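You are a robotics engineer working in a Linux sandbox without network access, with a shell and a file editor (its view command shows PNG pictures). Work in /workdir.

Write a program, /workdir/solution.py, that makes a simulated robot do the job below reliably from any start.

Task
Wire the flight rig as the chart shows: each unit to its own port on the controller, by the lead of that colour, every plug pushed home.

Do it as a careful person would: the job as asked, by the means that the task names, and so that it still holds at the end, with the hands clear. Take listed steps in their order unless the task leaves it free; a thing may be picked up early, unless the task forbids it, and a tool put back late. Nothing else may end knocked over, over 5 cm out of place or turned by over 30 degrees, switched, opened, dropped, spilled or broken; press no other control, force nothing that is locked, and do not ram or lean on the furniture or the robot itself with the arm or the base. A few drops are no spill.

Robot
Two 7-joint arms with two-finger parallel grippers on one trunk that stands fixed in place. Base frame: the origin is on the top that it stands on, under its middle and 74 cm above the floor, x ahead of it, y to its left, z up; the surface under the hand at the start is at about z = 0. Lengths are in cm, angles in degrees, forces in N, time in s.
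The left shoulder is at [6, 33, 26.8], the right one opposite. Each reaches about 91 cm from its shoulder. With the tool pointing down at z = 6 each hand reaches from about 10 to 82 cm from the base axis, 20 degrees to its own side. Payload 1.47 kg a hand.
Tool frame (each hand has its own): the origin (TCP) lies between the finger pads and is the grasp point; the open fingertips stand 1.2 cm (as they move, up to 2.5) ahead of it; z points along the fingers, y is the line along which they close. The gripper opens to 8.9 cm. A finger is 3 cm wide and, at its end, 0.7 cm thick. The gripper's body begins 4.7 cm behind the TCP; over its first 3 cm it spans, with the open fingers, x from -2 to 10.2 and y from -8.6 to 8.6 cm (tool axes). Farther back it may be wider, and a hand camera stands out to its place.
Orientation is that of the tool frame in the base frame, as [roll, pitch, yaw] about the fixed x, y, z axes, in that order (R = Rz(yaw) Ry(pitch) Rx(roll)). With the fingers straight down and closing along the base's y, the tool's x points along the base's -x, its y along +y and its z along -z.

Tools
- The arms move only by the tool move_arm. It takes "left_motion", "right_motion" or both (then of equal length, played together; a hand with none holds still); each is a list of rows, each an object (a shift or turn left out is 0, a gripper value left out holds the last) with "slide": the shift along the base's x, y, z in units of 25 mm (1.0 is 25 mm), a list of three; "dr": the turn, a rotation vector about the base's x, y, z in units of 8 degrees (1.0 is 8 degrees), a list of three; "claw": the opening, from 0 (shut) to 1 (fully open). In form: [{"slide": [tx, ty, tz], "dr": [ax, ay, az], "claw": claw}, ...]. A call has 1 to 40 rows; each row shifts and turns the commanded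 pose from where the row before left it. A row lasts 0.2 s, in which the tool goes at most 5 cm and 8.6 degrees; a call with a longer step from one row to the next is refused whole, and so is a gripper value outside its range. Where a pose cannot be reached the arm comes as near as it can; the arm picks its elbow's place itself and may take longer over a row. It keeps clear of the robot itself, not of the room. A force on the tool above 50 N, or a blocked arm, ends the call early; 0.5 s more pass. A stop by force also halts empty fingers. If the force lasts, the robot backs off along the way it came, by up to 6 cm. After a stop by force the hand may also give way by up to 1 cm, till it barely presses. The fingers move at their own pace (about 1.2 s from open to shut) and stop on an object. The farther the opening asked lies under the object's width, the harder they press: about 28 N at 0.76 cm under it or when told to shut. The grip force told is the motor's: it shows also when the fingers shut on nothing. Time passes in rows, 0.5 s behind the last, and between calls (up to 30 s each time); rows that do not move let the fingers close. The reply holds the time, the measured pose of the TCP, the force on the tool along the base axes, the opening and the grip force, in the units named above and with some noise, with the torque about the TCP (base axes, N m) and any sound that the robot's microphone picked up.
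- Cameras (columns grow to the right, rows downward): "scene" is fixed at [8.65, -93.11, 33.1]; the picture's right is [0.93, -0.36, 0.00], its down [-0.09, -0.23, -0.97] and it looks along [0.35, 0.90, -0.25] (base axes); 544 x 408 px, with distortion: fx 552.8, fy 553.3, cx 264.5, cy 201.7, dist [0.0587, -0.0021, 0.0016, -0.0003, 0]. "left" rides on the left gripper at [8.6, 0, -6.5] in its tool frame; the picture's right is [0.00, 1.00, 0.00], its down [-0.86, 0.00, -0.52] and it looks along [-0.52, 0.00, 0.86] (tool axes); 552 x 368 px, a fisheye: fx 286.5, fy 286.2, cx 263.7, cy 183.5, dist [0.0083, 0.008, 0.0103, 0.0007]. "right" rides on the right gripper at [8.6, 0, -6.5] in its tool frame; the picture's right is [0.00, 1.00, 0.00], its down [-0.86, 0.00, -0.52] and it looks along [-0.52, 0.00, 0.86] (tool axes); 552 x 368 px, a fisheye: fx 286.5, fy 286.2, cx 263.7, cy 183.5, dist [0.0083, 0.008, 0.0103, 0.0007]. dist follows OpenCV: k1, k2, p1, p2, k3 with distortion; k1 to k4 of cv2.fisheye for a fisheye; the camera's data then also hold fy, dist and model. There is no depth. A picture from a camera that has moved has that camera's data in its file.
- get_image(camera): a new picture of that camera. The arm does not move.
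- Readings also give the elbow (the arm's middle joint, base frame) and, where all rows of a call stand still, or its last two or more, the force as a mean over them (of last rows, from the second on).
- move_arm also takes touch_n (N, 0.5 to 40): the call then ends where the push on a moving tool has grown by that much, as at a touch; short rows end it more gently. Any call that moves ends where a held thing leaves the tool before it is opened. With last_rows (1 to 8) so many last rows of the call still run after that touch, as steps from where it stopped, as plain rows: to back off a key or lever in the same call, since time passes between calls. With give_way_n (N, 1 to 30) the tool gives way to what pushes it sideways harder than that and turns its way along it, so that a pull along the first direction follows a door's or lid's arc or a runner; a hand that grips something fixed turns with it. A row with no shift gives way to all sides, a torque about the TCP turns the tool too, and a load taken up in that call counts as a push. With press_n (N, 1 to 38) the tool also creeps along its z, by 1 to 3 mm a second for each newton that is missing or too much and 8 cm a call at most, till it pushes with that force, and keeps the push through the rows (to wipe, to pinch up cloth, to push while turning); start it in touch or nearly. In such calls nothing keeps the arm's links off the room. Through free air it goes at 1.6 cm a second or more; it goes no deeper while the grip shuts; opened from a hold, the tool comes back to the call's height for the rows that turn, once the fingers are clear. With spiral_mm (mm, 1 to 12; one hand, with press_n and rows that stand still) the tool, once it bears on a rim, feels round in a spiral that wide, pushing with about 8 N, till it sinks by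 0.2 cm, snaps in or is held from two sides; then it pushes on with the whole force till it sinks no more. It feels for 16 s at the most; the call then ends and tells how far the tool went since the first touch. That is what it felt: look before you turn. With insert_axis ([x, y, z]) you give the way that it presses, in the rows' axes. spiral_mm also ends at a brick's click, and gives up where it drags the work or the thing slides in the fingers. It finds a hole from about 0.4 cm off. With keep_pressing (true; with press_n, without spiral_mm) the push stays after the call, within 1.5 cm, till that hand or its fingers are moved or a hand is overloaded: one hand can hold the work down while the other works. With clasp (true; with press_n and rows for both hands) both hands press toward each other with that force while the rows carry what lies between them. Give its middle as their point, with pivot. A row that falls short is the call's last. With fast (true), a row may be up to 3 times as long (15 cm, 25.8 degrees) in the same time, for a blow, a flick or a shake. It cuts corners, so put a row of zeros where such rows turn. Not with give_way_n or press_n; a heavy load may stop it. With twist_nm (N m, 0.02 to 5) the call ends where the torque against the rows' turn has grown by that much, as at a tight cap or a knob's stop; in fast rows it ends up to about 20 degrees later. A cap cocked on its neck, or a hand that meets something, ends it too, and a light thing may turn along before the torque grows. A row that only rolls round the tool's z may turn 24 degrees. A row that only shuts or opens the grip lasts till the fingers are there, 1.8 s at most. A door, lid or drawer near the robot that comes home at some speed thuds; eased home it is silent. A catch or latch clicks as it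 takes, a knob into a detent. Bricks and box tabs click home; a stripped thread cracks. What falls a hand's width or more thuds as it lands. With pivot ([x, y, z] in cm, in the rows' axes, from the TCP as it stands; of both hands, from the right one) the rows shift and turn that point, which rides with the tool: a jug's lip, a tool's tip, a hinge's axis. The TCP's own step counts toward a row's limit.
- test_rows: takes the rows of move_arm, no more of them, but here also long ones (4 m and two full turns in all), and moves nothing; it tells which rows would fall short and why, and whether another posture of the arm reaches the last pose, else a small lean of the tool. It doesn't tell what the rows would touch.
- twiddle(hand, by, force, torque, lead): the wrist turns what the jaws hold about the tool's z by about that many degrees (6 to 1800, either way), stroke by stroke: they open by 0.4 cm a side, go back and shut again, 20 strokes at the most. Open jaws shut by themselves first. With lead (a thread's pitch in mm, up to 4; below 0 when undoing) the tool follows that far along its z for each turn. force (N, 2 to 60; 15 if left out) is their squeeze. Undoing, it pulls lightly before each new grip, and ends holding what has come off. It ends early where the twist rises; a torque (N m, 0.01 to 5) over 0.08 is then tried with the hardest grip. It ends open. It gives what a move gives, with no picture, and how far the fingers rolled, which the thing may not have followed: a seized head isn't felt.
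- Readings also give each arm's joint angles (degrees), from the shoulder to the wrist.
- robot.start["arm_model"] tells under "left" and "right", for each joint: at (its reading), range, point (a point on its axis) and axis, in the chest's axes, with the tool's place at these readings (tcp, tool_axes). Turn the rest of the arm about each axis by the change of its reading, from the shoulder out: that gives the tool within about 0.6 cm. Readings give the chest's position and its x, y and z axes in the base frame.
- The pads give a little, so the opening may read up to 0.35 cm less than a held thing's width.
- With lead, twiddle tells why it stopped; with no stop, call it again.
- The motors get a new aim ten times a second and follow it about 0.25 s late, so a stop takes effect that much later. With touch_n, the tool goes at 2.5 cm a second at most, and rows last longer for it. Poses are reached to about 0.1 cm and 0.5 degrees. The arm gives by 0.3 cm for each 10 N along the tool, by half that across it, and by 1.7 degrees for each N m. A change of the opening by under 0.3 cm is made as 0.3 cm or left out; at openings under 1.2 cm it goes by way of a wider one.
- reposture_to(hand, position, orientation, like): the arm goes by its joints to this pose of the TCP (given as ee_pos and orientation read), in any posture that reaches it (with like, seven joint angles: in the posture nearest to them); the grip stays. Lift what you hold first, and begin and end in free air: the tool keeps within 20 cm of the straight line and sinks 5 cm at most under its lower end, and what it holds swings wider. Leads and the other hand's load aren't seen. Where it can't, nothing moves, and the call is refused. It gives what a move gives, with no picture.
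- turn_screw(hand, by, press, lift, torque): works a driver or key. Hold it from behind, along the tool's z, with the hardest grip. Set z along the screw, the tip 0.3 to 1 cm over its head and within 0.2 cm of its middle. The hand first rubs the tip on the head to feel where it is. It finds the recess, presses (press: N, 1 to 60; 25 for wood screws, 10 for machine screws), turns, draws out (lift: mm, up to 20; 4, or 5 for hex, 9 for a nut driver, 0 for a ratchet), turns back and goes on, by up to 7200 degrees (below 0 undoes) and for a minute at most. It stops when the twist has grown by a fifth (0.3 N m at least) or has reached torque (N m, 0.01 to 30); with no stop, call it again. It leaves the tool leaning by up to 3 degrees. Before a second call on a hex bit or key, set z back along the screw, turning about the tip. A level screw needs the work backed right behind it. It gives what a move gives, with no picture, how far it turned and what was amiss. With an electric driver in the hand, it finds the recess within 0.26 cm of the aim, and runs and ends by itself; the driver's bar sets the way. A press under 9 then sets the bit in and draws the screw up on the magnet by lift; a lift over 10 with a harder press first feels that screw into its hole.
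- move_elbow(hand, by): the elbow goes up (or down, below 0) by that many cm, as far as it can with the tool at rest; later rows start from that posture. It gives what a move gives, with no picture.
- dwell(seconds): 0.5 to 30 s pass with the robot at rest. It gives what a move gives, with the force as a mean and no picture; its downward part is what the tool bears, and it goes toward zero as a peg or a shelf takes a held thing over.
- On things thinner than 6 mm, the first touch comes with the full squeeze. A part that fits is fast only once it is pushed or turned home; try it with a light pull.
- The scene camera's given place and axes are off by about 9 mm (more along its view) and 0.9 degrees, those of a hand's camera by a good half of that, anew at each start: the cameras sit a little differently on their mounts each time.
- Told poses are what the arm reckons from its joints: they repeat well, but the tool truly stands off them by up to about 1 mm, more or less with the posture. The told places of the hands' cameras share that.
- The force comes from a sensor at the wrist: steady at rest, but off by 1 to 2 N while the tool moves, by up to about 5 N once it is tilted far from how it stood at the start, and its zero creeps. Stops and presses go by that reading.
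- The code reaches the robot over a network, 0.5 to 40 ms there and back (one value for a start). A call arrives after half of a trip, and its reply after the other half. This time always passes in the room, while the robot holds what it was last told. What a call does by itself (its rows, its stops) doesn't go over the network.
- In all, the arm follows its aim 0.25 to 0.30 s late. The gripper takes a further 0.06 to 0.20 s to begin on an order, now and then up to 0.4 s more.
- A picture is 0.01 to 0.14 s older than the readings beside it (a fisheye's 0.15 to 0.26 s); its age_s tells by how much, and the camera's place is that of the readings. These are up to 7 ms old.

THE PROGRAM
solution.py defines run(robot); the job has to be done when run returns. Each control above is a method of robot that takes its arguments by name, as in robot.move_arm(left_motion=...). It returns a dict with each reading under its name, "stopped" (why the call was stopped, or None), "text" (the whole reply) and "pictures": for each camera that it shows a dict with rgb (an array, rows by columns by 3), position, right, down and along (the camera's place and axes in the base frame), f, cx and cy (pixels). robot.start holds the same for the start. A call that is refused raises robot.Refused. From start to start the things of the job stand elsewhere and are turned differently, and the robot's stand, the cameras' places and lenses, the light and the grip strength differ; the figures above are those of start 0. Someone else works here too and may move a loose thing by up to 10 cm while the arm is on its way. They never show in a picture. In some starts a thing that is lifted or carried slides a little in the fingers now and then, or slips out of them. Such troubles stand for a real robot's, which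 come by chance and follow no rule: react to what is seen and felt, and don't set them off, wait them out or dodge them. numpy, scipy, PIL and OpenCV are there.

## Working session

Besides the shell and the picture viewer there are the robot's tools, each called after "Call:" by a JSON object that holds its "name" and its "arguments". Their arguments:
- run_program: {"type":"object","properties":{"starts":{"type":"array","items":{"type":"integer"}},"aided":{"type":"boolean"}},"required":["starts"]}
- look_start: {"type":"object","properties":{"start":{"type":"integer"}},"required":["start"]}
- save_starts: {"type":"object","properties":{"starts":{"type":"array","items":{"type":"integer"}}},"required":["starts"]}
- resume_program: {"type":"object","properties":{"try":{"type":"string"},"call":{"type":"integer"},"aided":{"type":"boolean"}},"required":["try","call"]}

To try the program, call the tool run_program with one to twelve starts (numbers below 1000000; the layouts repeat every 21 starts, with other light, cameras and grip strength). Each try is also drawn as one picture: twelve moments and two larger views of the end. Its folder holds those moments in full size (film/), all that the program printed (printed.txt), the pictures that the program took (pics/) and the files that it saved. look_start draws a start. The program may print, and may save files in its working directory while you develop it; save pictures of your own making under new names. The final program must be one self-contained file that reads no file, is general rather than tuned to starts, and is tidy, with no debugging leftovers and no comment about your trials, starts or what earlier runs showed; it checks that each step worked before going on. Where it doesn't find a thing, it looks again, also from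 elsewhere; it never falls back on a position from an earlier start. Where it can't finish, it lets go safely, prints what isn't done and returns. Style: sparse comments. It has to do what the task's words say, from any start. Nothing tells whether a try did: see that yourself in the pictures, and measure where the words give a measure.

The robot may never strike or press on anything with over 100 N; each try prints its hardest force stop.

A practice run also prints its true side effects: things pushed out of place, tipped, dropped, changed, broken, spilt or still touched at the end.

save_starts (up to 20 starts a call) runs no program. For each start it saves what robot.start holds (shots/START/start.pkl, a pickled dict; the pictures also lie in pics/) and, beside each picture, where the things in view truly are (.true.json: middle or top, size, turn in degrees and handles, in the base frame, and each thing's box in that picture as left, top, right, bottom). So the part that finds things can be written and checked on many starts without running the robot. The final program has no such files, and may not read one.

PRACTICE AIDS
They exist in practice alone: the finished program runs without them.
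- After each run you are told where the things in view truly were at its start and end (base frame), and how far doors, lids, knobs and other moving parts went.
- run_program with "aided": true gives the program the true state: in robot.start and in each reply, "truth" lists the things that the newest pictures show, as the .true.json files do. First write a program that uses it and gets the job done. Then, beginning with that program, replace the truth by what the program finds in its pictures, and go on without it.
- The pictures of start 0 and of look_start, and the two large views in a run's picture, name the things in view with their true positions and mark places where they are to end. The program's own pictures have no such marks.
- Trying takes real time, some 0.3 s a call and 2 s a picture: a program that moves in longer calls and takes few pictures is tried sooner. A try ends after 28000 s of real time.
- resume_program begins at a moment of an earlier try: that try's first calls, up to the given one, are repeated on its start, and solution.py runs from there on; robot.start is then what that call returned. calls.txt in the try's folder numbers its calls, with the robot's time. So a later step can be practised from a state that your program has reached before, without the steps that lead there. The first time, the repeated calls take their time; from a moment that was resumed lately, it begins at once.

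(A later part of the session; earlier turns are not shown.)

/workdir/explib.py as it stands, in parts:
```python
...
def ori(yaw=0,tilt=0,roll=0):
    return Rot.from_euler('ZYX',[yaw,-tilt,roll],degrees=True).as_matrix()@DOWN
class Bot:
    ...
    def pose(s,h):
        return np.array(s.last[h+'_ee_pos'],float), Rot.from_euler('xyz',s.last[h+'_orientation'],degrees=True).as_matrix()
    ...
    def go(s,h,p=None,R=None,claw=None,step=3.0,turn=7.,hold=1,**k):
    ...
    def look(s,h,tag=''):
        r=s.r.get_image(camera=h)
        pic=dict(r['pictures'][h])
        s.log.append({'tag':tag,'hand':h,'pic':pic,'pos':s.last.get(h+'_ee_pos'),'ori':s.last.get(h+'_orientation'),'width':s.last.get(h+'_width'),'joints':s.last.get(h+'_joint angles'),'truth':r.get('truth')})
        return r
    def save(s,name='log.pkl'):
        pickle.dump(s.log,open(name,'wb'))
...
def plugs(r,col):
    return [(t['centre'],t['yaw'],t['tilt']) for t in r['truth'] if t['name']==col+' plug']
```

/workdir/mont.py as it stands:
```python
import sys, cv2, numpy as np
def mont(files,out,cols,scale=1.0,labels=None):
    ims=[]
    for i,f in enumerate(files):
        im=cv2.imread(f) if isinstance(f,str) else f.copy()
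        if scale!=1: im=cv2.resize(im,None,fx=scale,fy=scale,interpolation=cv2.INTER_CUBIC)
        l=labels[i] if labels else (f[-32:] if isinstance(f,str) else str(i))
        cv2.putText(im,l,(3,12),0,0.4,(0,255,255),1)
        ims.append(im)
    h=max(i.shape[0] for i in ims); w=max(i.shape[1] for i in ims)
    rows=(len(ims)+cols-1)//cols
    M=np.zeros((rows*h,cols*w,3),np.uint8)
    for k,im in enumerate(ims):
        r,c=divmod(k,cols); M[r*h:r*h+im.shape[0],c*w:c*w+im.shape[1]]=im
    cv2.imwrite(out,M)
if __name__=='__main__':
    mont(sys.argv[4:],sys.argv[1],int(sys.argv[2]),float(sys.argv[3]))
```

```bash
cd /workdir; cat > e4.py <<'E'
def run(robot):
    b=Bot(robot)
    b.go('right',[30,-40,25],ori())
    for h,col,c,yaw,tip,hh,sy in (('left','blue',(38.9,1.1),5,.9,1.1,0),('left','yellow',(39,9),-7,1.4,1.3,3.8),('left','red',(33.9,14.3),-38,.9,1.3,7.6),('right','green',(35.5,-14.9),11,1.3,1.3,-3.8)):
        if h=='right': b.go('left',[30,40,25],ori())
        a=np.radians(yaw); u=np.array([np.cos(a),np.sin(a),0]); tot=3.7+tip
        g=np.array([*c,0])+u*(tot/2-tip-1.9)
        b.go(h,g+[0,0,10],ori(yaw),claw=0.3)
        b.go(h,g+[0,0,2.68],step=1,hold=2)
        r=b.go(h,claw=0,hold=3); z0=r[h+'_ee_pos'][2]
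        b.go(h,g+[0,0,9],step=1)
        T=np.array([44-tip-1.9,1.1+sy,4.5-hh/2+z0])
        b.go(h,T+[-2,0,2],ori()); b.go(h,T+[-2,0,0],hold=2)
        r=b.look(h,'before'); print(col,'w',b.last[h+'_width'],b.last[h+'_ee_pos'],plugs(r,col))
        res=[]
        for dy,dz in [(k,0) for k in (-.3,-.2,-.1,.1,.2,.3)]+[(0,k) for k in (-.3,-.2,-.1,.1,.2,.3)]:
            b.go(h,T+[-.3,dy,dz],hold=2); p0=b.pose(h)[0]-T
            r=b.go(h,T+[.5,dy,dz],step=0.15,hold=2); p=b.pose(h)[0]-T
            print('  ',(dy,dz),p0.round(2),p.round(2),r[h+'_contact_force'],r.get('sound',''))
            b.go(h,T+[-.5,dy,dz],step=.3,hold=1)
        b.go(h,T+[-.3,0,0],hold=2)
        for k in range(1,14):
            r=b.go(h,T+[-.3+.25*k,0,0],step=.25,hold=2); print('  in',k,(b.pose(h)[0]-T).round(2),r[h+'_contact_force'],[l for l in r['text'].split('\n') if l.split(':')[0] not in r or 'sound' in l or 'hear' in l])
            if r[h+'_contact_force'][0]<-26: break
        r=b.look(h,'in'); print(plugs(r,col))
        r=b.go(h,b.pose(h)[0]+[0.1,0,0],hold=2)
        r=b.go(h,claw=0.27,hold=4)
        r=b.go(h,b.pose(h)[0]+[-1,0,5])
        r=b.look(h,'end'); print(plugs(r,col))
    b.save()
E
cat explib.py e4.py > solution.py
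```

```text
(no output)
```

Call:
{"name": "run_program", "arguments": {"starts": [0], "aided": true}}

```text
start 0: the program ran to its end; ended at 361 s after 247 calls; force stops 0; side effects: none; picture: runs/007_start0/film.png
truly, at the start (base frame, cm): red rig lead middle [26.2, 26.0, 0.3]; red plug middle [38.4, 25.2, 0.7], turned -123.0 degrees; red plug middle [33.9, 14.3, 0.6], turned -128.0 degrees; yellow rig lead middle [27.5, 15.7, 0.2]; yellow plug middle [39.7, 20.1, 0.7], turned -99.0 degrees; yellow plug middle [39.0, 9.0, 0.7], turned -97.0 degrees; blue rig lead middle [27.8, -5.5, 0.2]; blue plug middle [39.9, -9.9, 0.6], turned -85.0 degrees; blue plug middle [38.9, 1.1, 0.6], turned -85.0 degrees; green rig lead middle [24.9, -22.5, 0.2]; green plug middle [37.6, -25.7, 0.7], turned -79.0 degrees; green plug middle [35.5, -14.9, 0.7], turned -79.0 degrees; orange rig lead middle [26.4, -36.8, 0.2]; orange plug middle [38.2, -42.4, 0.7], turned -91.0 degrees; orange plug middle [38.3, -31.4, 0.7], turned -91.0 degrees; wiring chart middle [65.6, -13.4, 13.3], turned -92.0 degrees
truly, at the end (base frame, cm): red rig lead middle [29.4, 15.4, 1.2]; red plug middle [38.8, 25.2, 0.7], turned -79.0 degrees; red plug middle [42.5, 8.8, 4.4], turned -91.0 degrees; yellow rig lead middle [29.4, 11.5, 1.1]; yellow plug middle [39.8, 20.3, 0.7], turned -83.0 degrees; yellow plug middle [42.2, 5.0, 4.4], turned -90.0 degrees; blue rig lead middle [29.8, -4.0, 1.2]; blue plug middle [39.9, -9.9, 0.6], turned -86.0 degrees; blue plug middle [42.6, 1.2, 4.5], turned -90.0 degrees; green rig lead middle [29.7, -11.5, 1.2]; green plug middle [37.8, -25.4, 0.7], turned -120.0 degrees; green plug middle [42.8, -2.6, 4.4], turned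 -90.0 degrees; orange rig lead middle [26.4, -36.8, 0.2]; orange plug middle [38.2, -42.4, 0.7], turned -91.0 degrees; orange plug middle [38.3, -31.4, 0.7], turned -91.0 degrees; wiring chart middle [65.6, -13.4, 13.3], turned -92.0 degrees
 right_grip_force: 27.9
right_joint angles: [160.3, -30.7, -117.9, 125.7, -38.3, 46.4, -112.8]
right_elbow: [23.69, -34.41, 50.7]
right joints allow a turn about the tool's z of: [290.0, -80.0]
chest position: [-0.02, -0.0, 26.79]
chest axes: [[1.0, 0.0, 0.0001], [0.0, 1.0, 0.0], [-0.0001, 0.0, 1.0]]
  in 8 [ 0.82  0.08 -0.02] [-13.0, -1.9, 5.4] []
off right [42.75 -2.7   6.52] 1.0739646176667161 right_grip_force: 27.8
right_joint angles: [160.4, -31.0, -118.0, 125.3, -38.3, 46.8, -112.8]
right_elbow: [23.8, -34.39, 50.71]
right joints allow a turn about the tool's z of: [290.0, -70.0]
chest position: [-0.02, -0.0, 26.79]
chest axes: [[1.0, 0.0, 0.0001], [0.0, 1.0, 0.0], [-0.0001, 0.0, 1.0]]
  in 9 [ 0.88  0.09 -0.02] [-16.6, -3.7, 7.4] []
off right [43.   -2.7   6.52] 0.9256349172324995 orce: 28.3
right_joint angles: [160.6, -31.4, -118.3, 124.8, -38.6, 46.9, -113.0]
right_elbow: [23.9, -34.42, 50.48]
right joints allow a turn about the tool's z of: [290.0, -70.0]
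chest position: [-0.02, -0.0, 26.79]
chest axes: [[1.0, 0.0, 0.0001], [0.0, 1.0, 0.0], [-0.0001, 0.0, 1.0]]
heard: snap
  in 10 [ 1.28  0.1  -0.02] [-15.2, -3.3, 8.6] ['heard: snap']
off right [43.25 -2.7   6.52] 1.1644741302407746 ight_grip_force: 27.9
right_joint angles: [160.7, -31.6, -118.4, 124.5, -38.5, 47.3, -113.0]
right_elbow: [23.99, -34.41, 50.49]
right joints allow a turn about the tool's z of: [290.0, -70.0]
chest position: [-0.02, -0.0, 26.79]
chest axes: [[1.0, 0.0, 0.0002], [0.0, 1.0, 0.0], [-0.0002, 0.0, 1.0]]
  in 11 [ 1.29  0.1  -0.02] [-19.5, -4.8, 10.6] []
off right [43.5  -2.7   6.52] 1.3946684193743046 
right_grip_force: 27.3
right_joint angles: [160.9, -31.8, -118.4, 124.2, -38.5, 47.7, -113.2]
right_elbow: [24.1, -34.41, 50.4]
right joints allow a turn about the tool's z of: [290.0, -70.0]
chest position: [-0.02, -0.0, 26.79]
chest axes: [[1.0, 0.0, 0.0002], [0.0, 1.0, 0.0], [-0.0002, 0.0, 1.0]]
  in 12 [ 1.31  0.11 -0.03] [-23.3, -6.0, 12.4] []
off right [43.75 -2.7   6.52] 1.6152399202595324 right_grip_force: 28.2
right_joint angles: [160.9, -32.2, -118.4, 123.8, -38.3, 48.3, -113.6]
right_elbow: [24.31, -34.41, 50.3]
right joints allow a turn about the tool's z of: [290.0, -70.0]
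chest position: [-0.02, -0.0, 26.79]
chest axes: [[1.0, 0.0, 0.0002], [0.0, 1.0, 0.0], [-0.0002, 0.0, 1.0]]
  in 13 [ 1.34  0.12 -0.05] [-27.8, -6.5, 12.0] []
[([37.8, -25.4, 0.7], -120.0, 90), ([42.8, -2.6, 4.5], -90.0, 91)]
[([37.8, -25.4, 0.7], -120.0, 90), ([42.8, -2.6, 4.4], -90.0, 92)]
```

```bash
cd /workdir; cat runs/007_start0/printed.txt;  python3 mont.py v/a.png 3 1.0 $(ls runs/007_start0/pics/*.png | grep -v 000_)
```

```text
blue w 1.72 [39.15, 1.14, 6.61] [([39.9, -9.9, 0.6], -85.0, 90), ([39.7, 1.2, 4.5], -90.0, 90)]
off left [41.7   0.8   6.66] 0.529905651979674 dth: 8.88
right_grip_force: 0.0
right_joint angles: [50.6, -71.5, -41.8, 147.3, -39.6, 96.5, -150.6]
right_elbow: [-8.09, -55.69, 39.81]
left joints allow a turn about the tool's z of: [40.0, -350.0]
chest position: [-0.02, -0.0, 26.79]
chest axes: [[1.0, 0.0, 0.0], [0.0, 1.0, 0.0], [0.0, 0.0, 1.0]]
   (-0.3, 0) [-0.31 -0.24 -0.06] [-0.02 -0.32 -0.1 ] [-7.6, 0.5, 2.0] 
off left [41.7   0.9   6.66] 0.5049752469181039 dth: 8.88
right_grip_force: 0.1
right_joint angles: [50.6, -71.5, -41.8, 147.3, -39.6, 96.5, -150.6]
right_elbow: [-8.09, -55.69, 39.81]
left joints allow a turn about the tool's z of: [40.0, -350.0]
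chest position: [-0.02, -0.0, 26.79]
chest axes: [[1.0, 0.0, 0.0], [0.0, 1.0, 0.0], [0.0, 0.0, 1.0]]
   (-0.2, 0) [-0.29 -0.17 -0.02] [ 0.   -0.21 -0.07] [-7.8, 0.3, 1.7] 
off left [41.7   1.    6.66] 0.52057660339282 dth: 8.88
right_grip_force: 0.1
right_joint angles: [50.6, -71.5, -41.8, 147.3, -39.6, 96.5, -150.6]
right_elbow: [-8.09, -55.69, 39.81]
left joints allow a turn about the tool's z of: [40.0, -350.0]
chest position: [-0.02, -0.0, 26.79]
chest axes: [[1.0, 0.0, 0.0], [0.0, 1.0, 0.0], [0.0, 0.0, 1.0]]
   (-0.1, 0) [-0.29 -0.06 -0.02] [-0.01 -0.13 -0.1 ] [-8.4, 0.6, 2.5] 
   (0.1, 0) [-0.36  0.09 -0.05] [0.21 0.09 0.  ] [-5.6, 0.8, 2.3] 
off left [41.7   1.3   6.66] 0.347131099154199 dth: 8.88
right_grip_force: 0.0
right_joint angles: [50.6, -71.5, -41.8, 147.3, -39.6, 96.5, -150.6]
right_elbow: [-8.09, -55.69, 39.81]
left joints allow a turn about the tool's z of: [40.0, -350.0]
chest position: [-0.02, -0.0, 26.79]
chest axes: [[1.0, 0.0, 0.0], [0.0, 1.0, 0.0], [0.0, 0.0, 1.0]]
   (0.2, 0) [-0.37  0.21 -0.05] [0.16 0.13 0.  ] [-5.1, -0.6, 1.5] 
off left [41.7   1.4   6.66] 0.5324471804789666 dth: 8.88
right_grip_force: 0.0
right_joint angles: [50.6, -71.5, -41.8, 147.3, -39.6, 96.5, -150.6]
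right_elbow: [-8.09, -55.69, 39.81]
left joints allow a turn about the tool's z of: [40.0, -350.0]
chest position: [-0.02, -0.0, 26.79]
chest axes: [[1.0, 0.0, 0.0], [0.0, 1.0, 0.0], [0.0, 0.0, 1.0]]
   (0.3, 0) [-0.41  0.37 -0.06] [-0.03  0.29 -0.05] [-7.9, 0.5, 1.7] 
off left [41.7   1.1   6.36] 0.5039841267341661 dth: 8.88
right_grip_force: 0.1
right_joint angles: [50.6, -71.5, -41.8, 147.3, -39.6, 96.5, -150.6]
right_elbow: [-8.09, -55.69, 39.81]
left joints allow a turn about the tool's z of: [40.0, -350.0]
chest position: [-0.02, -0.0, 26.79]
chest axes: [[1.0, 0.0, 0.0], [0.0, 1.0, 0.0], [0.0, 0.0, 1.0]]
   (0, -0.3) [-0.46  0.02 -0.34] [ 0.    0.02 -0.36] [-6.1, 0.9, 1.3] 
off left [41.7   1.1   6.46] 0.4718050444834239 dth: 8.88
right_grip_force: 0.2
right_joint angles: [50.6, -71.5, -41.8, 147.3, -39.6, 96.5, -150.6]
right_elbow: [-8.09, -55.69, 39.81]
left joints allow a turn about the tool's z of: [40.0, -350.0]
chest position: [-0.02, -0.0, 26.79]
chest axes: [[1.0, 0.0, 0.0], [0.0, 1.0, 0.0], [0.0, 0.0, 1.0]]
   (0, -0.2) [-0.42  0.03 -0.21] [ 0.03  0.04 -0.21] [-7.2, 2.1, 3.6] 
off left [41.7   1.1   6.56] 0.4361192497471301 88
right_grip_force: 0.1
right_joint angles: [50.6, -71.5, -41.8, 147.3, -39.6, 96.5, -150.6]
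right_elbow: [-8.09, -55.69, 39.81]
left joints allow a turn about the tool's z of: [40.0, -350.0]
chest position: [-0.02, -0.0, 26.79]
chest axes: [[1.0, 0.0, 0.0001], [0.0, 1.0, 0.0], [-0.0001, 0.0, 1.0]]
   (0, -0.1) [-0.45 -0.03 -0.12] [ 0.07 -0.02 -0.03] [-6.3, 1.5, 4.4] 
off left [41.7   1.1   6.76] 0.3892300091205754 dth: 8.88
right_grip_force: 0.0
right_joint angles: [50.6, -71.5, -41.8, 147.3, -39.6, 96.5, -150.6]
right_elbow: [-8.09, -55.69, 39.81]
left joints allow a turn about the tool's z of: [40.0, -350.0]
chest position: [-0.02, -0.0, 26.79]
chest axes: [[1.0, 0.0, 0.0], [0.0, 1.0, 0.0], [0.0, 0.0, 1.0]]
   (0, 0.1) [-0.45  0.03  0.08] [ 0.13  0.05 -0.01] [-3.7, 0.0, -0.7] 
off left [41.7   1.1   6.86] 0.4350861983561471 dth: 8.88
right_grip_force: 0.1
right_joint angles: [50.6, -71.5, -41.8, 147.3, -39.6, 96.5, -150.6]
right_elbow: [-8.09, -55.69, 39.81]
left joints allow a turn about the tool's z of: [40.0, -350.0]
chest position: [-0.02, -0.0, 26.79]
chest axes: [[1.0, 0.0, 0.0], [0.0, 1.0, 0.0], [0.0, 0.0, 1.0]]
   (0, 0.2) [-0.51  0.06  0.2 ] [0.1  0.02 0.03] [-2.7, -0.4, -1.8] 
off left [41.7   1.1   6.96] 0.463357313528127 dth: 8.88
right_grip_force: 0.1
right_joint angles: [50.6, -71.5, -41.8, 147.3, -39.6, 96.5, -150.6]
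right_elbow: [-8.09, -55.69, 39.81]
left joints allow a turn about the tool's z of: [40.0, -350.0]
chest position: [-0.02, -0.0, 26.79]
chest axes: [[1.0, 0.0, 0.0], [0.0, 1.0, 0.0], [0.0, 0.0, 1.0]]
   (0, 0.3) [-0.47  0.05  0.24] [0.09 0.05 0.09] [-2.8, -0.5, -3.2] 
  in 1 [-0.32 -0.02 -0.01] [0.0, -0.1, -0.1] []
  in 2 [-0.06  0.   -0.03] [-0.1, 0.0, 0.0] []
off left [41.65  1.1   6.66] 0.43335897360041575 dth: 8.88
right_grip_force: 0.0
right_joint angles: [50.6, -71.5, -41.8, 147.3, -39.6, 96.5, -150.6]
right_elbow: [-8.09, -55.69, 39.81]
left joints allow a turn about the tool's z of: [40.0, -350.0]
chest position: [-0.02, -0.0, 26.79]
chest axes: [[1.0, 0.0, 0.0], [0.0, 1.0, 0.0], [0.0, 0.0, 1.0]]
  in 3 [ 0.02 -0.02  0.05] [-3.8, 0.6, 2.8] []
off left [41.9   1.1   6.66] 0.6522269543648188 88
right_grip_force: 0.0
right_joint angles: [50.6, -71.5, -41.8, 147.3, -39.6, 96.5, -150.6]
right_elbow: [-8.09, -55.69, 39.81]
left joints allow a turn about the tool's z of: [40.0, -350.0]
chest position: [-0.02, -0.0, 26.79]
chest axes: [[1.0, 0.0, 0.0001], [0.0, 1.0, 0.0], [-0.0001, 0.0, 1.0]]
  in 4 [ 0.05 -0.02  0.05] [-9.4, 2.2, 6.0] []
off left [42.15  1.1   6.66] 0.8814193099768148 88
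right_grip_force: 0.1
right_joint angles: [50.6, -71.5, -41.8, 147.3, -39.6, 96.5, -150.6]
right_elbow: [-8.09, -55.69, 39.81]
left joints allow a turn about the tool's z of: [40.0, -350.0]
chest position: [-0.02, -0.0, 26.79]
chest axes: [[1.0, 0.0, 0.0001], [0.0, 1.0, 0.0], [-0.0001, 0.0, 1.0]]
  in 5 [0.07 0.   0.05] [-13.5, 3.0, 8.0] []
off left [42.4   1.1   6.66] 1.090779537761874 88
right_grip_force: 0.0
right_joint angles: [50.6, -71.5, -41.8, 147.3, -39.6, 96.5, -150.6]
right_elbow: [-8.09, -55.69, 39.81]
left joints allow a turn about the tool's z of: [40.0, -350.0]
chest position: [-0.02, -0.0, 26.79]
chest axes: [[1.0, 0.0, 0.0001], [0.0, 1.0, 0.0], [-0.0001, 0.0, 1.0]]
  in 6 [ 0.11 -0.01  0.04] [-17.5, 4.9, 10.4] []
off left [42.65  1.1   6.66] 0.9709273917240215 88
right_grip_force: 0.0
right_joint angles: [50.6, -71.5, -41.8, 147.3, -39.6, 96.5, -150.6]
right_elbow: [-8.09, -55.69, 39.81]
left joints allow a turn about the tool's z of: [40.0, -350.0]
chest position: [-0.02, -0.0, 26.79]
chest axes: [[1.0, 0.0, 0.0001], [0.0, 1.0, 0.0], [-0.0001, 0.0, 1.0]]
  in 7 [0.48 0.03 0.03] [-14.5, 4.6, 9.2] []
off left [42.9   1.1   6.66] 0.7811529939775005 p_force: 0.1
right_joint angles: [50.6, -71.5, -41.8, 147.3, -39.6, 96.5, -150.6]
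right_elbow: [-8.09, -55.69, 39.81]
left joints allow a turn about the tool's z of: [40.0, -350.0]
chest position: [-0.02, -0.0, 26.79]
chest axes: [[1.0, 0.0, 0.0001], [0.0, 1.0, 0.0], [-0.0001, 0.0, 1.0]]
heard: snap
  in 8 [0.92 0.03 0.03] [-11.9, 4.1, 7.6] ['heard: snap']
off left [43.15  1.1   6.66] 1.021567423129774 88
right_grip_force: 0.0
right_joint angles: [50.6, -71.5, -41.8, 147.3, -39.6, 96.5, -150.6]
right_elbow: [-8.09, -55.69, 39.81]
left joints allow a turn about the tool's z of: [40.0, -350.0]
chest position: [-0.02, -0.0, 26.79]
chest axes: [[1.0, 0.0, 0.0001], [0.0, 1.0, 0.0], [-0.0001, 0.0, 1.0]]
  in 9 [0.93 0.04 0.04] [-15.5, 3.6, 7.4] []
off left [43.4   1.1   6.66] 1.2613484847574887 88
right_grip_force: 0.0
right_joint angles: [50.6, -71.5, -41.8, 147.3, -39.6, 96.5, -150.6]
right_elbow: [-8.09, -55.69, 39.81]
left joints allow a turn about the tool's z of: [40.0, -350.0]
chest position: [-0.02, -0.0, 26.79]
chest axes: [[1.0, 0.0, 0.0002], [0.0, 1.0, 0.0], [-0.0002, 0.0, 1.0]]
  in 10 [0.94 0.03 0.05] [-20.9, 6.3, 10.6] []
off left [43.65  1.1   6.66] 1.440694277076165 88
right_grip_force: 0.1
right_joint angles: [50.6, -71.4, -41.8, 147.3, -39.6, 96.5, -150.6]
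right_elbow: [-8.09, -55.69, 39.81]
left joints allow a turn about the tool's z of: [40.0, -350.0]
chest position: [-0.02, -0.0, 26.79]
chest axes: [[1.0, 0.0, 0.0002], [0.0, 1.0, 0.0], [-0.0002, 0.0, 1.0]]
  in 11 [ 1.01  0.04 -0.02] [-24.2, 6.2, 11.3] []
off left [43.9   1.1   6.66] 1.652725022500724 88
right_grip_force: 0.1
right_joint angles: [50.6, -71.5, -41.8, 147.3, -39.6, 96.5, -150.6]
right_elbow: [-8.09, -55.69, 39.81]
left joints allow a turn about the tool's z of: [40.0, -350.0]
chest position: [-0.02, -0.0, 26.79]
chest axes: [[1.0, 0.0, 0.0002], [0.0, 1.0, 0.0], [-0.0002, 0.0, 1.0]]
  in 12 [ 1.05  0.03 -0.09] [-27.6, 6.9, 12.5] []
[([39.9, -9.9, 0.6], -85.0, 90), ([42.6, 1.2, 4.5], -90.0, 90)]
[([39.9, -9.9, 0.6], -85.0, 90), ([42.6, 1.2, 4.4], -90.0, 92)]
yellow w 1.29 [38.44, 4.92, 6.42] [([39.7, 20.1, 0.7], -99.0, 90), ([39.4, 4.9, 4.5], -90.0, 90)]
off left [41.2   4.6   6.47] 0.7533923280734965 dth: 8.88
right_grip_force: 0.1
right_joint angles: [50.6, -71.4, -41.8, 147.3, -39.6, 96.5, -150.6]
right_elbow: [-8.09, -55.69, 39.81]
left joints allow a turn about the tool's z of: [40.0, -360.0]
chest position: [-0.02, -0.0, 26.79]
chest axes: [[1.0, 0.0, 0.0], [0.0, 1.0, 0.0], [0.0, 0.0, 1.0]]
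   (-0.3, 0) [-0.55 -0.26 -0.07] [-0.24 -0.28 -0.14] [-8.7, 0.3, 1.9] 
off left [41.2   4.7   6.47] 0.7417546764261119 dth: 8.88
right_grip_force: 0.2
right_joint angles: [50.6, -71.4, -41.8, 147.3, -39.6, 96.5, -150.6]
right_elbow: [-8.09, -55.69, 39.81]
left joints allow a turn about the tool's z of: [30.0, -360.0]
chest position: [-0.02, -0.0, 26.79]
chest axes: [[1.0, 0.0, 0.0], [0.0, 1.0, 0.0], [0.0, 0.0, 1.0]]
   (-0.2, 0) [-0.58 -0.23 -0.08] [-0.23 -0.18 -0.13] [-8.1, 1.4, 2.4] 
off left [40.2   4.7   6.47] 0.3452535300326448 dth: 8.88
right_grip_force: 0.0
right_joint angles: [50.6, -71.4, -41.8, 147.3, -39.6, 96.5, -150.6]
right_elbow: [-8.09, -55.69, 39.81]
left joints allow a turn about the tool's z of: [40.0, -360.0]
chest position: [-0.02, -0.0, 26.79]
chest axes: [[1.0, 0.0, 0.0], [0.0, 1.0, 0.0], [0.0, 0.0, 1.0]]
off left [40.4   4.8   6.47] 0.359165699921368 dth: 8.88
right_grip_force: 0.0
right_joint angles: [50.6, -71.4, -41.8, 147.3, -39.6, 96.5, -150.6]
right_elbow: [-8.09, -55.69, 39.81]
left joints allow a turn about the tool's z of: [30.0, -360.0]
chest position: [-0.02, -0.0, 26.79]
chest axes: [[1.0, 0.0, 0.0], [0.0, 1.0, 0.0], [0.0, 0.0, 1.0]]
off left [41.2   4.8   6.47] 0.6574191965557497 dth: 8.88
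right_grip_force: 0.0
right_joint angles: [50.6, -71.4, -41.8, 147.3, -39.6, 96.5, -150.6]
right_elbow: [-8.09, -55.69, 39.81]
left joints allow a turn about the tool's z of: [30.0, -360.0]
chest position: [-0.02, -0.0, 26.79]
chest axes: [[1.0, 0.0, 0.0], [0.0, 1.0, 0.0], [0.0, 0.0, 1.0]]
   (-0.1, 0) [-0.65 -0.11 -0.08] [-0.15 -0.06 -0.09] [-7.1, 1.9, 3.5] 
off left [40.4   5.    6.47] 0.3324154027718957 dth: 8.88
right_grip_force: 0.2
right_joint angles: [50.6, -71.4, -41.8, 147.3, -39.6, 96.5, -150.6]
right_elbow: [-8.09, -55.69, 39.81]
left joints allow a turn about the tool's z of: [30.0, -360.0]
chest position: [-0.02, -0.0, 26.79]
chest axes: [[1.0, 0.0, 0.0], [0.0, 1.0, 0.0], [0.0, 0.0, 1.0]]
off left [41.2   5.    6.47] 0.42095130359698546 dth: 8.88
right_grip_force: 0.2
right_joint angles: [50.6, -71.4, -41.8, 147.3, -39.6, 96.5, -150.6]
right_elbow: [-8.09, -55.69, 39.81]
left joints allow a turn about the tool's z of: [30.0, -360.0]
chest position: [-0.02, -0.0, 26.79]
chest axes: [[1.0, 0.0, 0.0], [0.0, 1.0, 0.0], [0.0, 0.0, 1.0]]
   (0.1, 0) [-0.61  0.1  -0.12] [ 0.08  0.08 -0.02] [-2.9, -0.3, 1.1] 
off left [40.2   5.    6.47] 0.3337663853655782 dth: 8.88
right_grip_force: 0.0
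right_joint angles: [50.6, -71.4, -41.8, 147.3, -39.6, 96.5, -150.6]
right_elbow: [-8.09, -55.69, 39.81]
left joints allow a turn about the tool's z of: [30.0, -360.0]
chest position: [-0.02, -0.0, 26.79]
chest axes: [[1.0, 0.0, 0.0], [0.0, 1.0, 0.0], [0.0, 0.0, 1.0]]
off left [40.4   5.1   6.47] 0.3595830919273126 dth: 8.88
right_grip_force: 0.0
right_joint angles: [50.6, -71.4, -41.8, 147.3, -39.6, 96.5, -150.6]
right_elbow: [-8.09, -55.69, 39.81]
left joints allow a turn about the tool's z of: [30.0, -360.0]
chest position: [-0.02, -0.0, 26.79]
chest axes: [[1.0, 0.0, 0.0], [0.0, 1.0, 0.0], [0.0, 0.0, 1.0]]
off left [41.2   5.1   6.47] 0.45453272709454523 dth: 8.88
right_grip_force: 0.1
right_joint angles: [50.6, -71.4, -41.8, 147.3, -39.6, 96.5, -150.6]
right_elbow: [-8.09, -55.69, 39.81]
left joints allow a turn about the tool's z of: [30.0, -360.0]
chest position: [-0.02, -0.0, 26.79]
chest axes: [[1.0, 0.0, 0.0], [0.0, 1.0, 0.0], [0.0, 0.0, 1.0]]
   (0.2, 0) [-0.65  0.18 -0.08] [ 0.06  0.09 -0.03] [-2.3, -1.2, 1.2] 
off left [40.2   5.1   6.47] 0.31543620591175237 dth: 8.88
right_grip_force: 0.1
right_joint angles: [50.6, -71.4, -41.8, 147.3, -39.6, 96.5, -150.6]
right_elbow: [-8.09, -55.69, 39.81]
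left joints allow a turn about the tool's z of: [30.0, -360.0]
chest position: [-0.02, -0.0, 26.79]
chest axes: [[1.0, 0.0, 0.0], [0.0, 1.0, 0.0], [0.0, 0.0, 1.0]]
off left [40.4   5.2   6.47] 0.34842502780369033 dth: 8.88
right_grip_force: 0.0
right_joint angles: [50.6, -71.4, -41.8, 147.3, -39.6, 96.5, -150.6]
right_elbow: [-8.09, -55.69, 39.81]
left joints allow a turn about the tool's z of: [30.0, -360.0]
chest position: [-0.02, -0.0, 26.79]
chest axes: [[1.0, 0.0, 0.0], [0.0, 1.0, 0.0], [0.0, 0.0, 1.0]]
off left [41.2   5.2   6.47] 0.4955804677345558 dth: 8.88
right_grip_force: 0.1
right_joint angles: [50.6, -71.4, -41.8, 147.3, -39.6, 96.5, -150.6]
right_elbow: [-8.09, -55.69, 39.81]
left joints allow a turn about the tool's z of: [30.0, -360.0]
chest position: [-0.02, -0.0, 26.79]
chest axes: [[1.0, 0.0, 0.0], [0.0, 1.0, 0.0], [0.0, 0.0, 1.0]]
   (0.3, 0) [-0.64  0.33 -0.07] [ 0.04  0.12 -0.04] [-3.2, -2.6, 0.9] 
off left [40.2   5.2   6.47] 0.37496666518505795 dth: 8.88
right_grip_force: 0.1
right_joint angles: [50.6, -71.4, -41.8, 147.3, -39.6, 96.5, -150.6]
right_elbow: [-8.09, -55.69, 39.81]
left joints allow a turn about the tool's z of: [30.0, -360.0]
chest position: [-0.02, -0.0, 26.79]
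chest axes: [[1.0, 0.0, 0.0], [0.0, 1.0, 0.0], [0.0, 0.0, 1.0]]
off left [40.4   4.9   6.17] 0.4045985664828857 dth: 8.88
right_grip_force: 0.0
right_joint angles: [50.6, -71.4, -41.8, 147.3, -39.6, 96.5, -150.6]
right_elbow: [-8.09, -55.69, 39.81]
left joints allow a turn about the tool's z of: [40.0, -360.0]
chest position: [-0.02, -0.0, 26.79]
chest axes: [[1.0, 0.0, 0.0], [0.0, 1.0, 0.0], [0.0, 0.0, 1.0]]
off left [41.2   4.9   6.17] 0.7496665925596546 dth: 8.88
right_grip_force: 0.1
right_joint angles: [50.6, -71.4, -41.8, 147.3, -39.6, 96.5, -150.6]
right_elbow: [-8.09, -55.69, 39.81]
left joints allow a turn about the tool's z of: [30.0, -360.0]
chest position: [-0.02, -0.0, 26.79]
< truncated lines 293-818 >
..., -71.4, -41.8, 147.3, -39.5, 96.5, -150.7]
right_elbow: [-8.2, -55.7, 39.89]
left joints allow a turn about the tool's z of: [20.0, -290.0]
chest position: [-0.02, -0.0, 26.79]
chest axes: [[1.0, 0.0, 0.0], [0.0, 1.0, 0.0], [0.0, 0.0, 1.0]]
   (0, 0.3) [-1.01  0.06  0.13] [-0.33  0.1   0.1 ] [-2.4, 0.3, -2.0] 
off left [40.7   8.7   6.72] 0.7679192665899197 width: 8.88
right_grip_force: 0.1
right_joint angles: [50.5, -71.4, -41.8, 147.3, -39.5, 96.5, -150.7]
right_elbow: [-8.2, -55.7, 39.89]
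left joints allow a turn about the tool's z of: [20.0, -280.0]
chest position: [-0.02, -0.0, 26.79]
chest axes: [[1.0, 0.0, 0.0], [0.0, 1.0, 0.0], [0.0, 0.0, 1.0]]
off left [40.9   8.7   6.42] 0.7357988855658938 width: 8.88
right_grip_force: 0.0
right_joint angles: [50.5, -71.4, -41.8, 147.3, -39.5, 96.5, -150.7]
right_elbow: [-8.2, -55.7, 39.89]
left joints allow a turn about the tool's z of: [20.0, -280.0]
chest position: [-0.02, -0.0, 26.79]
chest axes: [[1.0, 0.0, 0.0], [0.0, 1.0, 0.0], [0.0, 0.0, 1.0]]
off left [41.15  8.7   6.42] 0.7585512507405189 width: 8.88
right_grip_force: 0.0
right_joint angles: [50.5, -71.4, -41.8, 147.3, -39.5, 96.5, -150.7]
right_elbow: [-8.2, -55.7, 39.89]
left joints allow a turn about the tool's z of: [20.0, -290.0]
chest position: [-0.02, -0.0, 26.79]
chest axes: [[1.0, 0.0, 0.0], [0.0, 1.0, 0.0], [0.0, 0.0, 1.0]]
  in 1 [-0.78  0.08 -0.19] [-0.2, 0.0, 0.1] []
off left [41.4   8.7   6.42] 0.7286288492778807 width: 8.88
right_grip_force: 0.0
right_joint angles: [50.5, -71.4, -41.8, 147.3, -39.5, 96.5, -150.7]
right_elbow: [-8.2, -55.7, 39.89]
left joints allow a turn about the tool's z of: [20.0, -290.0]
chest position: [-0.02, -0.0, 26.79]
chest axes: [[1.0, 0.0, 0.0], [0.0, 1.0, 0.0], [0.0, 0.0, 1.0]]
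  in 2 [-0.52  0.05 -0.1 ] [-0.2, 0.1, 0.1] []
off left [41.65  8.7   6.42] 0.8003124389886801 width: 8.88
right_grip_force: 0.0
right_joint angles: [50.5, -71.4, -41.8, 147.3, -39.5, 96.5, -150.7]
right_elbow: [-8.2, -55.7, 39.89]
left joints allow a turn about the tool's z of: [20.0, -290.0]
chest position: [-0.02, -0.0, 26.79]
chest axes: [[1.0, 0.0, 0.0], [0.0, 1.0, 0.0], [0.0, 0.0, 1.0]]
  in 3 [-0.34  0.08 -0.1 ] [-2.3, -0.3, 0.7] []
off left [41.9   8.7   6.42] 0.8917398723843207 width: 8.88
right_grip_force: 0.1
right_joint angles: [50.5, -71.4, -41.8, 147.3, -39.5, 96.5, -150.7]
right_elbow: [-8.2, -55.7, 39.89]
left joints allow a turn about the tool's z of: [20.0, -300.0]
chest position: [-0.02, -0.0, 26.79]
chest axes: [[1.0, 0.0, 0.0], [0.0, 1.0, 0.0], [0.0, 0.0, 1.0]]
  in 4 [-0.18  0.08 -0.12] [-5.5, 0.4, 2.4] []
off left [42.15  8.7   6.42] 0.9974968671630091 8.88
right_grip_force: 0.1
right_joint angles: [50.5, -71.4, -41.8, 147.3, -39.5, 96.5, -150.7]
right_elbow: [-8.2, -55.7, 39.89]
left joints allow a turn about the tool's z of: [20.0, -300.0]
chest position: [-0.02, -0.0, 26.79]
chest axes: [[1.0, 0.0, 0.0001], [0.0, 1.0, 0.0], [-0.0001, 0.0, 1.0]]
  in 5 [-0.04  0.07 -0.1 ] [-8.1, 1.5, 4.4] []
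off left [42.4   8.7   6.42] 1.1658473313431774 8.88
right_grip_force: 0.1
right_joint angles: [50.5, -71.4, -41.8, 147.3, -39.5, 96.5, -150.7]
right_elbow: [-8.2, -55.7, 39.89]
left joints allow a turn about the tool's z of: [20.0, -300.0]
chest position: [-0.02, -0.0, 26.79]
chest axes: [[1.0, 0.0, 0.0001], [0.0, 1.0, 0.0], [-0.0001, 0.0, 1.0]]
  in 6 [ 0.04  0.06 -0.1 ] [-12.3, 1.5, 6.1] []
off left [42.65  8.7   6.42] 1.329435970628153 8.88
right_grip_force: 0.0
right_joint angles: [50.5, -71.4, -41.8, 147.3, -39.5, 96.5, -150.7]
right_elbow: [-8.2, -55.7, 39.89]
left joints allow a turn about the tool's z of: [20.0, -310.0]
chest position: [-0.02, -0.0, 26.79]
chest axes: [[1.0, 0.0, 0.0001], [0.0, 1.0, 0.0], [-0.0001, 0.0, 1.0]]
  in 7 [ 0.13  0.05 -0.15] [-15.6, 2.5, 8.4] []
off left [42.9   8.7   6.42] 1.5429193109168169 8.88
right_grip_force: 0.0
right_joint angles: [50.5, -71.4, -41.8, 147.3, -39.5, 96.5, -150.7]
right_elbow: [-8.2, -55.7, 39.89]
left joints allow a turn about the tool's z of: [20.0, -320.0]
chest position: [-0.02, -0.0, 26.79]
chest axes: [[1.0, 0.0, 0.0001], [0.0, 1.0, 0.0], [-0.0001, 0.0, 1.0]]
  in 8 [ 0.17  0.06 -0.19] [-19.9, 3.1, 9.3] []
off left [43.15  8.7   6.42] 1.74937131564457 8.88
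right_grip_force: 0.0
right_joint angles: [50.5, -71.4, -41.8, 147.3, -39.5, 96.5, -150.7]
right_elbow: [-8.2, -55.7, 39.89]
left joints allow a turn about the tool's z of: [20.0, -320.0]
chest position: [-0.02, -0.0, 26.79]
chest axes: [[1.0, 0.0, 0.0001], [0.0, 1.0, 0.0], [-0.0001, 0.0, 1.0]]
  in 9 [ 0.22  0.07 -0.25] [-23.5, 2.6, 9.3] []
off left [43.4   8.7   6.42] 1.8458873205047015 8.88
right_grip_force: 0.0
right_joint angles: [50.5, -71.4, -41.8, 147.3, -39.5, 96.5, -150.7]
right_elbow: [-8.2, -55.7, 39.89]
left joints allow a turn about the tool's z of: [20.0, -330.0]
chest position: [-0.02, -0.0, 26.79]
chest axes: [[1.0, 0.0, 0.0001], [0.0, 1.0, 0.0], [-0.0001, 0.0, 1.0]]
  in 10 [ 0.38  0.07 -0.3 ] [-24.7, 2.5, 9.7] []
off left [43.65  8.7   6.42] 1.8644302078651303 rip_force: 0.1
right_joint angles: [50.5, -71.4, -41.8, 147.3, -39.5, 96.5, -150.7]
right_elbow: [-8.2, -55.7, 39.89]
left joints allow a turn about the tool's z of: [10.0, -340.0]
chest position: [-0.02, -0.0, 26.79]
chest axes: [[1.0, 0.0, 0.0001], [0.0, 1.0, 0.0], [-0.0001, 0.0, 1.0]]
heard: snap
  in 11 [ 0.61  0.08 -0.29] [-25.2, 4.0, 10.6] ['heard: snap']
off left [43.9   8.7   6.42] 2.064969733434373 8.88
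right_grip_force: 0.1
right_joint angles: [50.5, -71.4, -41.8, 147.3, -39.5, 96.5, -150.7]
right_elbow: [-8.2, -55.7, 39.89]
left joints allow a turn about the tool's z of: [10.0, -350.0]
chest position: [-0.02, -0.0, 26.79]
chest axes: [[1.0, 0.0, 0.0002], [0.0, 1.0, 0.0], [-0.0002, 0.0, 1.0]]
  in 12 [ 0.66  0.08 -0.31] [-30.4, 3.5, 12.5] []
[([38.8, 25.2, 0.7], -79.0, 90), ([42.6, 8.8, 4.3], -92.0, 96)]
off left [40.74  8.8  11.01] 0.7700649323271381 width: 8.88
right_grip_force: 0.1
right_joint angles: [50.5, -71.4, -41.8, 147.3, -39.5, 96.5, -150.7]
right_elbow: [-8.2, -55.7, 39.89]
left joints allow a turn about the tool's z of: [30.0, -340.0]
chest position: [-0.02, -0.0, 26.79]
chest axes: [[1.0, 0.0, 0.0], [0.0, 1.0, 0.0], [0.0, 0.0, 1.0]]
[([38.8, 25.2, 0.7], -79.0, 90), ([42.5, 8.8, 4.4], -91.0, 94)]
off left [30. 40. 25.] 0.8065977932030318 8.88
right_grip_force: 0.0
right_joint angles: [50.5, -71.4, -41.8, 147.3, -39.5, 96.5, -150.7]
right_elbow: [-8.2, -55.7, 39.89]
left joints allow a turn about the tool's z of: [60.0, -360.0]
chest position: [-0.02, -0.0, 26.79]
chest axes: [[1.0, 0.0001, 0.0], [-0.0001, 1.0, 0.0], [0.0, 0.0, 1.0]]
green w 1.58 [38.81, -2.65, 6.39] [([37.8, -25.5, 0.7], -116.0, 90), ([39.6, -2.6, 4.4], -90.0, 90)]
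off right [41.3  -3.    6.52] 0.5803447251418784 h: 1.58
right_grip_force: 28.0
right_joint angles: [160.3, -28.4, -118.3, 127.8, -36.3, 44.7, -113.4]
right_elbow: [22.8, -34.09, 51.4]
right joints allow a turn about the tool's z of: [290.0, -80.0]
chest position: [-0.02, -0.0, 26.79]
chest axes: [[1.0, 0.0, 0.0], [0.0, 1.0, 0.0], [0.0, 0.0, 1.0]]
   (-0.3, 0) [-0.29 -0.31 -0.08] [-0.06 -0.24 -0.14] [-9.7, -2.0, 2.1] 
off right [41.3  -2.9   6.52] 0.5797413216254318  1.58
right_grip_force: 28.3
right_joint angles: [160.0, -28.8, -117.9, 127.7, -36.8, 44.7, -113.2]
right_elbow: [22.89, -34.19, 51.31]
right joints allow a turn about the tool's z of: [290.0, -80.0]
chest position: [-0.02, -0.0, 26.79]
chest axes: [[1.0, 0.0, 0.0], [0.0, 1.0, 0.0], [0.0, 0.0, 1.0]]
   (-0.2, 0) [-0.26 -0.16 -0.08] [-0.06 -0.11 -0.12] [-8.5, -0.6, 1.7] 
   (-0.1, 0) [-0.36 -0.09 -0.14] [ 0.3   0.04 -0.01] [-4.5, 0.7, 3.6] 
   (0.1, 0) [-0.34  0.14 -0.09] [ 0.23  0.11 -0.06] [-3.6, -1.5, 1.8] 
off right [41.3  -2.5   6.52] 0.5583905443325545 h: 1.58
right_grip_force: 28.1
right_joint angles: [160.1, -30.0, -117.3, 127.0, -38.2, 45.5, -112.0]
right_elbow: [23.3, -34.3, 50.99]
right joints allow a turn about the tool's z of: [290.0, -80.0]
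chest position: [-0.02, -0.0, 26.79]
chest axes: [[1.0, 0.0, 0.0], [0.0, 1.0, 0.0], [0.0, 0.0, 1.0]]
   (0.2, 0) [-0.39  0.24 -0.07] [-0.04  0.29 -0.11] [-6.8, -0.6, 1.0] 
off right [41.3  -2.4   6.52] 0.578359749636854 : 1.58
right_grip_force: 28.0
right_joint angles: [161.0, -29.6, -118.2, 126.9, -37.5, 45.1, -112.4]
right_elbow: [23.2, -34.01, 51.12]
right joints allow a turn about the tool's z of: [290.0, -80.0]
chest position: [-0.02, -0.0, 26.79]
chest axes: [[1.0, 0.0, 0.0], [0.0, 1.0, 0.0], [0.0, 0.0, 1.0]]
   (0.3, 0) [-0.37  0.36 -0.07] [-0.05  0.38 -0.16] [-7.4, -0.6, 1.2] 
off right [41.3  -2.7   6.22] 0.5846366392897459 h: 1.58
right_grip_force: 27.4
right_joint angles: [160.3, -29.9, -118.0, 127.4, -38.2, 44.8, -112.1]
right_elbow: [23.29, -34.3, 51.0]
right joints allow a turn about the tool's z of: [290.0, -80.0]
chest position: [-0.02, -0.0, 26.79]
chest axes: [[1.0, 0.0, 0.0], [0.0, 1.0, 0.0], [0.0, 0.0, 1.0]]
   (0, -0.3) [-0.42  0.1  -0.42] [-0.07  0.05 -0.42] [-7.1, -0.1, 0.7] 
off right [41.3  -2.7   6.32] 0.46097722286464704 : 1.58
right_grip_force: 27.8
right_joint angles: [160.0, -29.9, -117.6, 127.3, -38.5, 45.2, -111.8]
right_elbow: [23.3, -34.29, 51.03]
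right joints allow a turn about the tool's z of: [290.0, -80.0]
chest position: [-0.02, -0.0, 26.79]
chest axes: [[1.0, 0.0, 0.0], [0.0, 1.0, 0.0], [0.0, 0.0, 1.0]]
   (0, -0.2) [-0.38  0.06 -0.27] [ 0.05  0.08 -0.26] [-5.9, -1.2, 3.4] 
   (0, -0.1) [-0.45  0.02 -0.19] [ 0.24  0.09 -0.11] [-3.5, -0.9, 3.4] 
off right [41.3  -2.7   6.62] 0.3722902093797272 th: 1.58
right_grip_force: 28.0
right_joint angles: [159.8, -29.6, -117.5, 127.2, -37.9, 45.1, -112.4]
right_elbow: [23.2, -34.4, 51.1]
right joints allow a turn about the tool's z of: [290.0, -80.0]
chest position: [-0.02, -0.0, 26.79]
chest axes: [[1.0, 0.0, 0.0], [0.0, 1.0, 0.0], [0.0, 0.0, 1.0]]
   (0, 0.1) [-0.51  0.05  0.  ] [ 0.19  0.05 -0.1 ] [-3.0, 0.2, -1.5] 
off right [41.3  -2.7   6.72] 0.3679673898594838  1.58
right_grip_force: 27.8
right_joint angles: [159.6, -29.9, -117.2, 127.0, -38.2, 45.4, -112.1]
right_elbow: [23.29, -34.39, 50.99]
right joints allow a turn about the tool's z of: [290.0, -80.0]
chest position: [-0.02, -0.0, 26.79]
chest axes: [[1.0, 0.0, 0.0], [0.0, 1.0, 0.0], [0.0, 0.0, 1.0]]
   (0, 0.2) [-0.46  0.07  0.08] [ 0.23  0.07 -0.04] [-2.7, 0.1, -2.7] 
off right [41.3  -2.7   6.82] 0.4234383071948093 h: 1.58
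right_grip_force: 27.7
right_joint angles: [159.8, -29.0, -117.3, 127.4, -37.2, 45.1, -112.7]
right_elbow: [22.9, -34.29, 51.3]
right joints allow a turn about the tool's z of: [290.0, -80.0]
chest position: [-0.02, -0.0, 26.79]
chest axes: [[1.0, 0.0, 0.0], [0.0, 1.0, 0.0], [0.0, 0.0, 1.0]]
   (0, 0.3) [-0.46  0.06  0.22] [0.11 0.04 0.14] [-2.5, 0.0, -1.0] 
  in 1 [-0.27  0.01 -0.09] [-0.1, -0.1, 0.2] []
  in 2 [-0.02  0.05 -0.11] [0.1, 0.2, -0.3] []
  in 3 [ 0.18  0.06 -0.08] [-1.8, 0.3, 1.4] []
off right [41.5  -2.7   6.52] 0.38845849199111 h: 1.58
right_grip_force: 27.7
right_joint angles: [159.9, -29.8, -117.6, 127.0, -38.1, 45.3, -112.3]
right_elbow: [23.22, -34.4, 51.0]
right joints allow a turn about the tool's z of: [290.0, -80.0]
chest position: [-0.02, -0.0, 26.79]
chest axes: [[1.0, 0.0, 0.0], [0.0, 1.0, 0.0], [0.0, 0.0, 1.0]]
  in 4 [ 0.32  0.07 -0.04] [-4.8, -0.1, 2.1] []
off right [41.75 -2.7   6.52] 0.35580893749315223 : 1.58
right_grip_force: 27.4
right_joint angles: [160.0, -30.1, -117.8, 126.5, -38.3, 45.4, -112.5]
right_elbow: [23.4, -34.39, 50.89]
right joints allow a turn about the tool's z of: [290.0, -80.0]
chest position: [-0.02, -0.0, 26.79]
chest axes: [[1.0, 0.0, 0.0], [0.0, 1.0, 0.0], [0.0, 0.0, 1.0]]
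  in 5 [ 0.6   0.04 -0.05] [-3.2, 0.4, 1.5] []
off right [42.   -2.7   6.52] 0.5446099521676103  1.58
right_grip_force: 27.7
right_joint angles: [160.1, -30.3, -117.9, 126.2, -38.3, 45.8, -112.5]
right_elbow: [23.49, -34.41, 50.91]
right joints allow a turn about the tool's z of: [290.0, -80.0]
chest position: [-0.02, -0.0, 26.79]
chest axes: [[1.0, 0.0, 0.0], [0.0, 1.0, 0.0], [0.0, 0.0, 1.0]]
  in 6 [ 0.66  0.05 -0.05] [-6.5, -0.7, 2.9] []
off right [42.25 -2.7   6.52] 0.695772951471963 right_grip_force: 28.2
right_joint angles: [160.3, -30.5, -117.9, 125.9, -38.3, 46.1, -112.6]
right_elbow: [23.6, -34.42, 50.79]
right joints allow a turn about the tool's z of: [290.0, -80.0]
chest position: [-0.02, -0.0, 26.79]
chest axes: [[1.0, 0.0, 0.0001], [0.0, 1.0, 0.0], [-0.0001, 0.0, 1.0]]
  in 7 [ 0.76  0.08 -0.04] [-9.4, -1.6, 4.1] []
off right [42.5  -2.7   6.52] 0.8838551917593837 right_grip_force: 27.9
right_joint angles: [160.3, -30.7, -117.9, 125.7, -38.3, 46.4, -112.8]
right_elbow: [23.69, -34.41, 50.7]
right joints allow a turn about the tool's z of: [290.0, -80.0]
chest position: [-0.02, -0.0, 26.79]
chest axes: [[1.0, 0.0, 0.0001], [0.0, 1.0, 0.0], [-0.0001, 0.0, 1.0]]
  in 8 [ 0.82  0.08 -0.02] [-13.0, -1.9, 5.4] []
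off right [42.75 -2.7   6.52] 1.0739646176667161 right_grip_force: 27.8
right_joint angles: [160.4, -31.0, -118.0, 125.3, -38.3, 46.8, -112.8]
right_elbow: [23.8, -34.39, 50.71]
right joints allow a turn about the tool's z of: [290.0, -70.0]
chest position: [-0.02, -0.0, 26.79]
chest axes: [[1.0, 0.0, 0.0001], [0.0, 1.0, 0.0], [-0.0001, 0.0, 1.0]]
  in 9 [ 0.88  0.09 -0.02] [-16.6, -3.7, 7.4] []
off right [43.   -2.7   6.52] 0.9256349172324995 orce: 28.3
right_joint angles: [160.6, -31.4, -118.3, 124.8, -38.6, 46.9, -113.0]
right_elbow: [23.9, -34.42, 50.48]
right joints allow a turn about the tool's z of: [290.0, -70.0]
chest position: [-0.02, -0.0, 26.79]
chest axes: [[1.0, 0.0, 0.0001], [0.0, 1.0, 0.0], [-0.0001, 0.0, 1.0]]
heard: snap
  in 10 [ 1.28  0.1  -0.02] [-15.2, -3.3, 8.6] ['heard: snap']
off right [43.25 -2.7   6.52] 1.1644741302407746 ight_grip_force: 27.9
right_joint angles: [160.7, -31.6, -118.4, 124.5, -38.5, 47.3, -113.0]
right_elbow: [23.99, -34.41, 50.49]
right joints allow a turn about the tool's z of: [290.0, -70.0]
chest position: [-0.02, -0.0, 26.79]
chest axes: [[1.0, 0.0, 0.0002], [0.0, 1.0, 0.0], [-0.0002, 0.0, 1.0]]
  in 11 [ 1.29  0.1  -0.02] [-19.5, -4.8, 10.6] []
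off right [43.5  -2.7   6.52] 1.3946684193743046 
right_grip_force: 27.3
right_joint angles: [160.9, -31.8, -118.4, 124.2, -38.5, 47.7, -113.2]
right_elbow: [24.1, -34.41, 50.4]
right joints allow a turn about the tool's z of: [290.0, -70.0]
chest position: [-0.02, -0.0, 26.79]
chest axes: [[1.0, 0.0, 0.0002], [0.0, 1.0, 0.0], [-0.0002, 0.0, 1.0]]
  in 12 [ 1.31  0.11 -0.03] [-23.3, -6.0, 12.4] []
off right [43.75 -2.7   6.52] 1.6152399202595324 right_grip_force: 28.2
right_joint angles: [160.9, -32.2, -118.4, 123.8, -38.3, 48.3, -113.6]
right_elbow: [24.31, -34.41, 50.3]
right joints allow a turn about the tool's z of: [290.0, -70.0]
chest position: [-0.02, -0.0, 26.79]
chest axes: [[1.0, 0.0, 0.0002], [0.0, 1.0, 0.0], [-0.0002, 0.0, 1.0]]
  in 13 [ 1.34  0.12 -0.05] [-27.8, -6.5, 12.0] []
[([37.8, -25.4, 0.7], -120.0, 90), ([42.8, -2.6, 4.5], -90.0, 91)]
[([37.8, -25.4, 0.7], -120.0, 90), ([42.8, -2.6, 4.4], -90.0, 92)]
```

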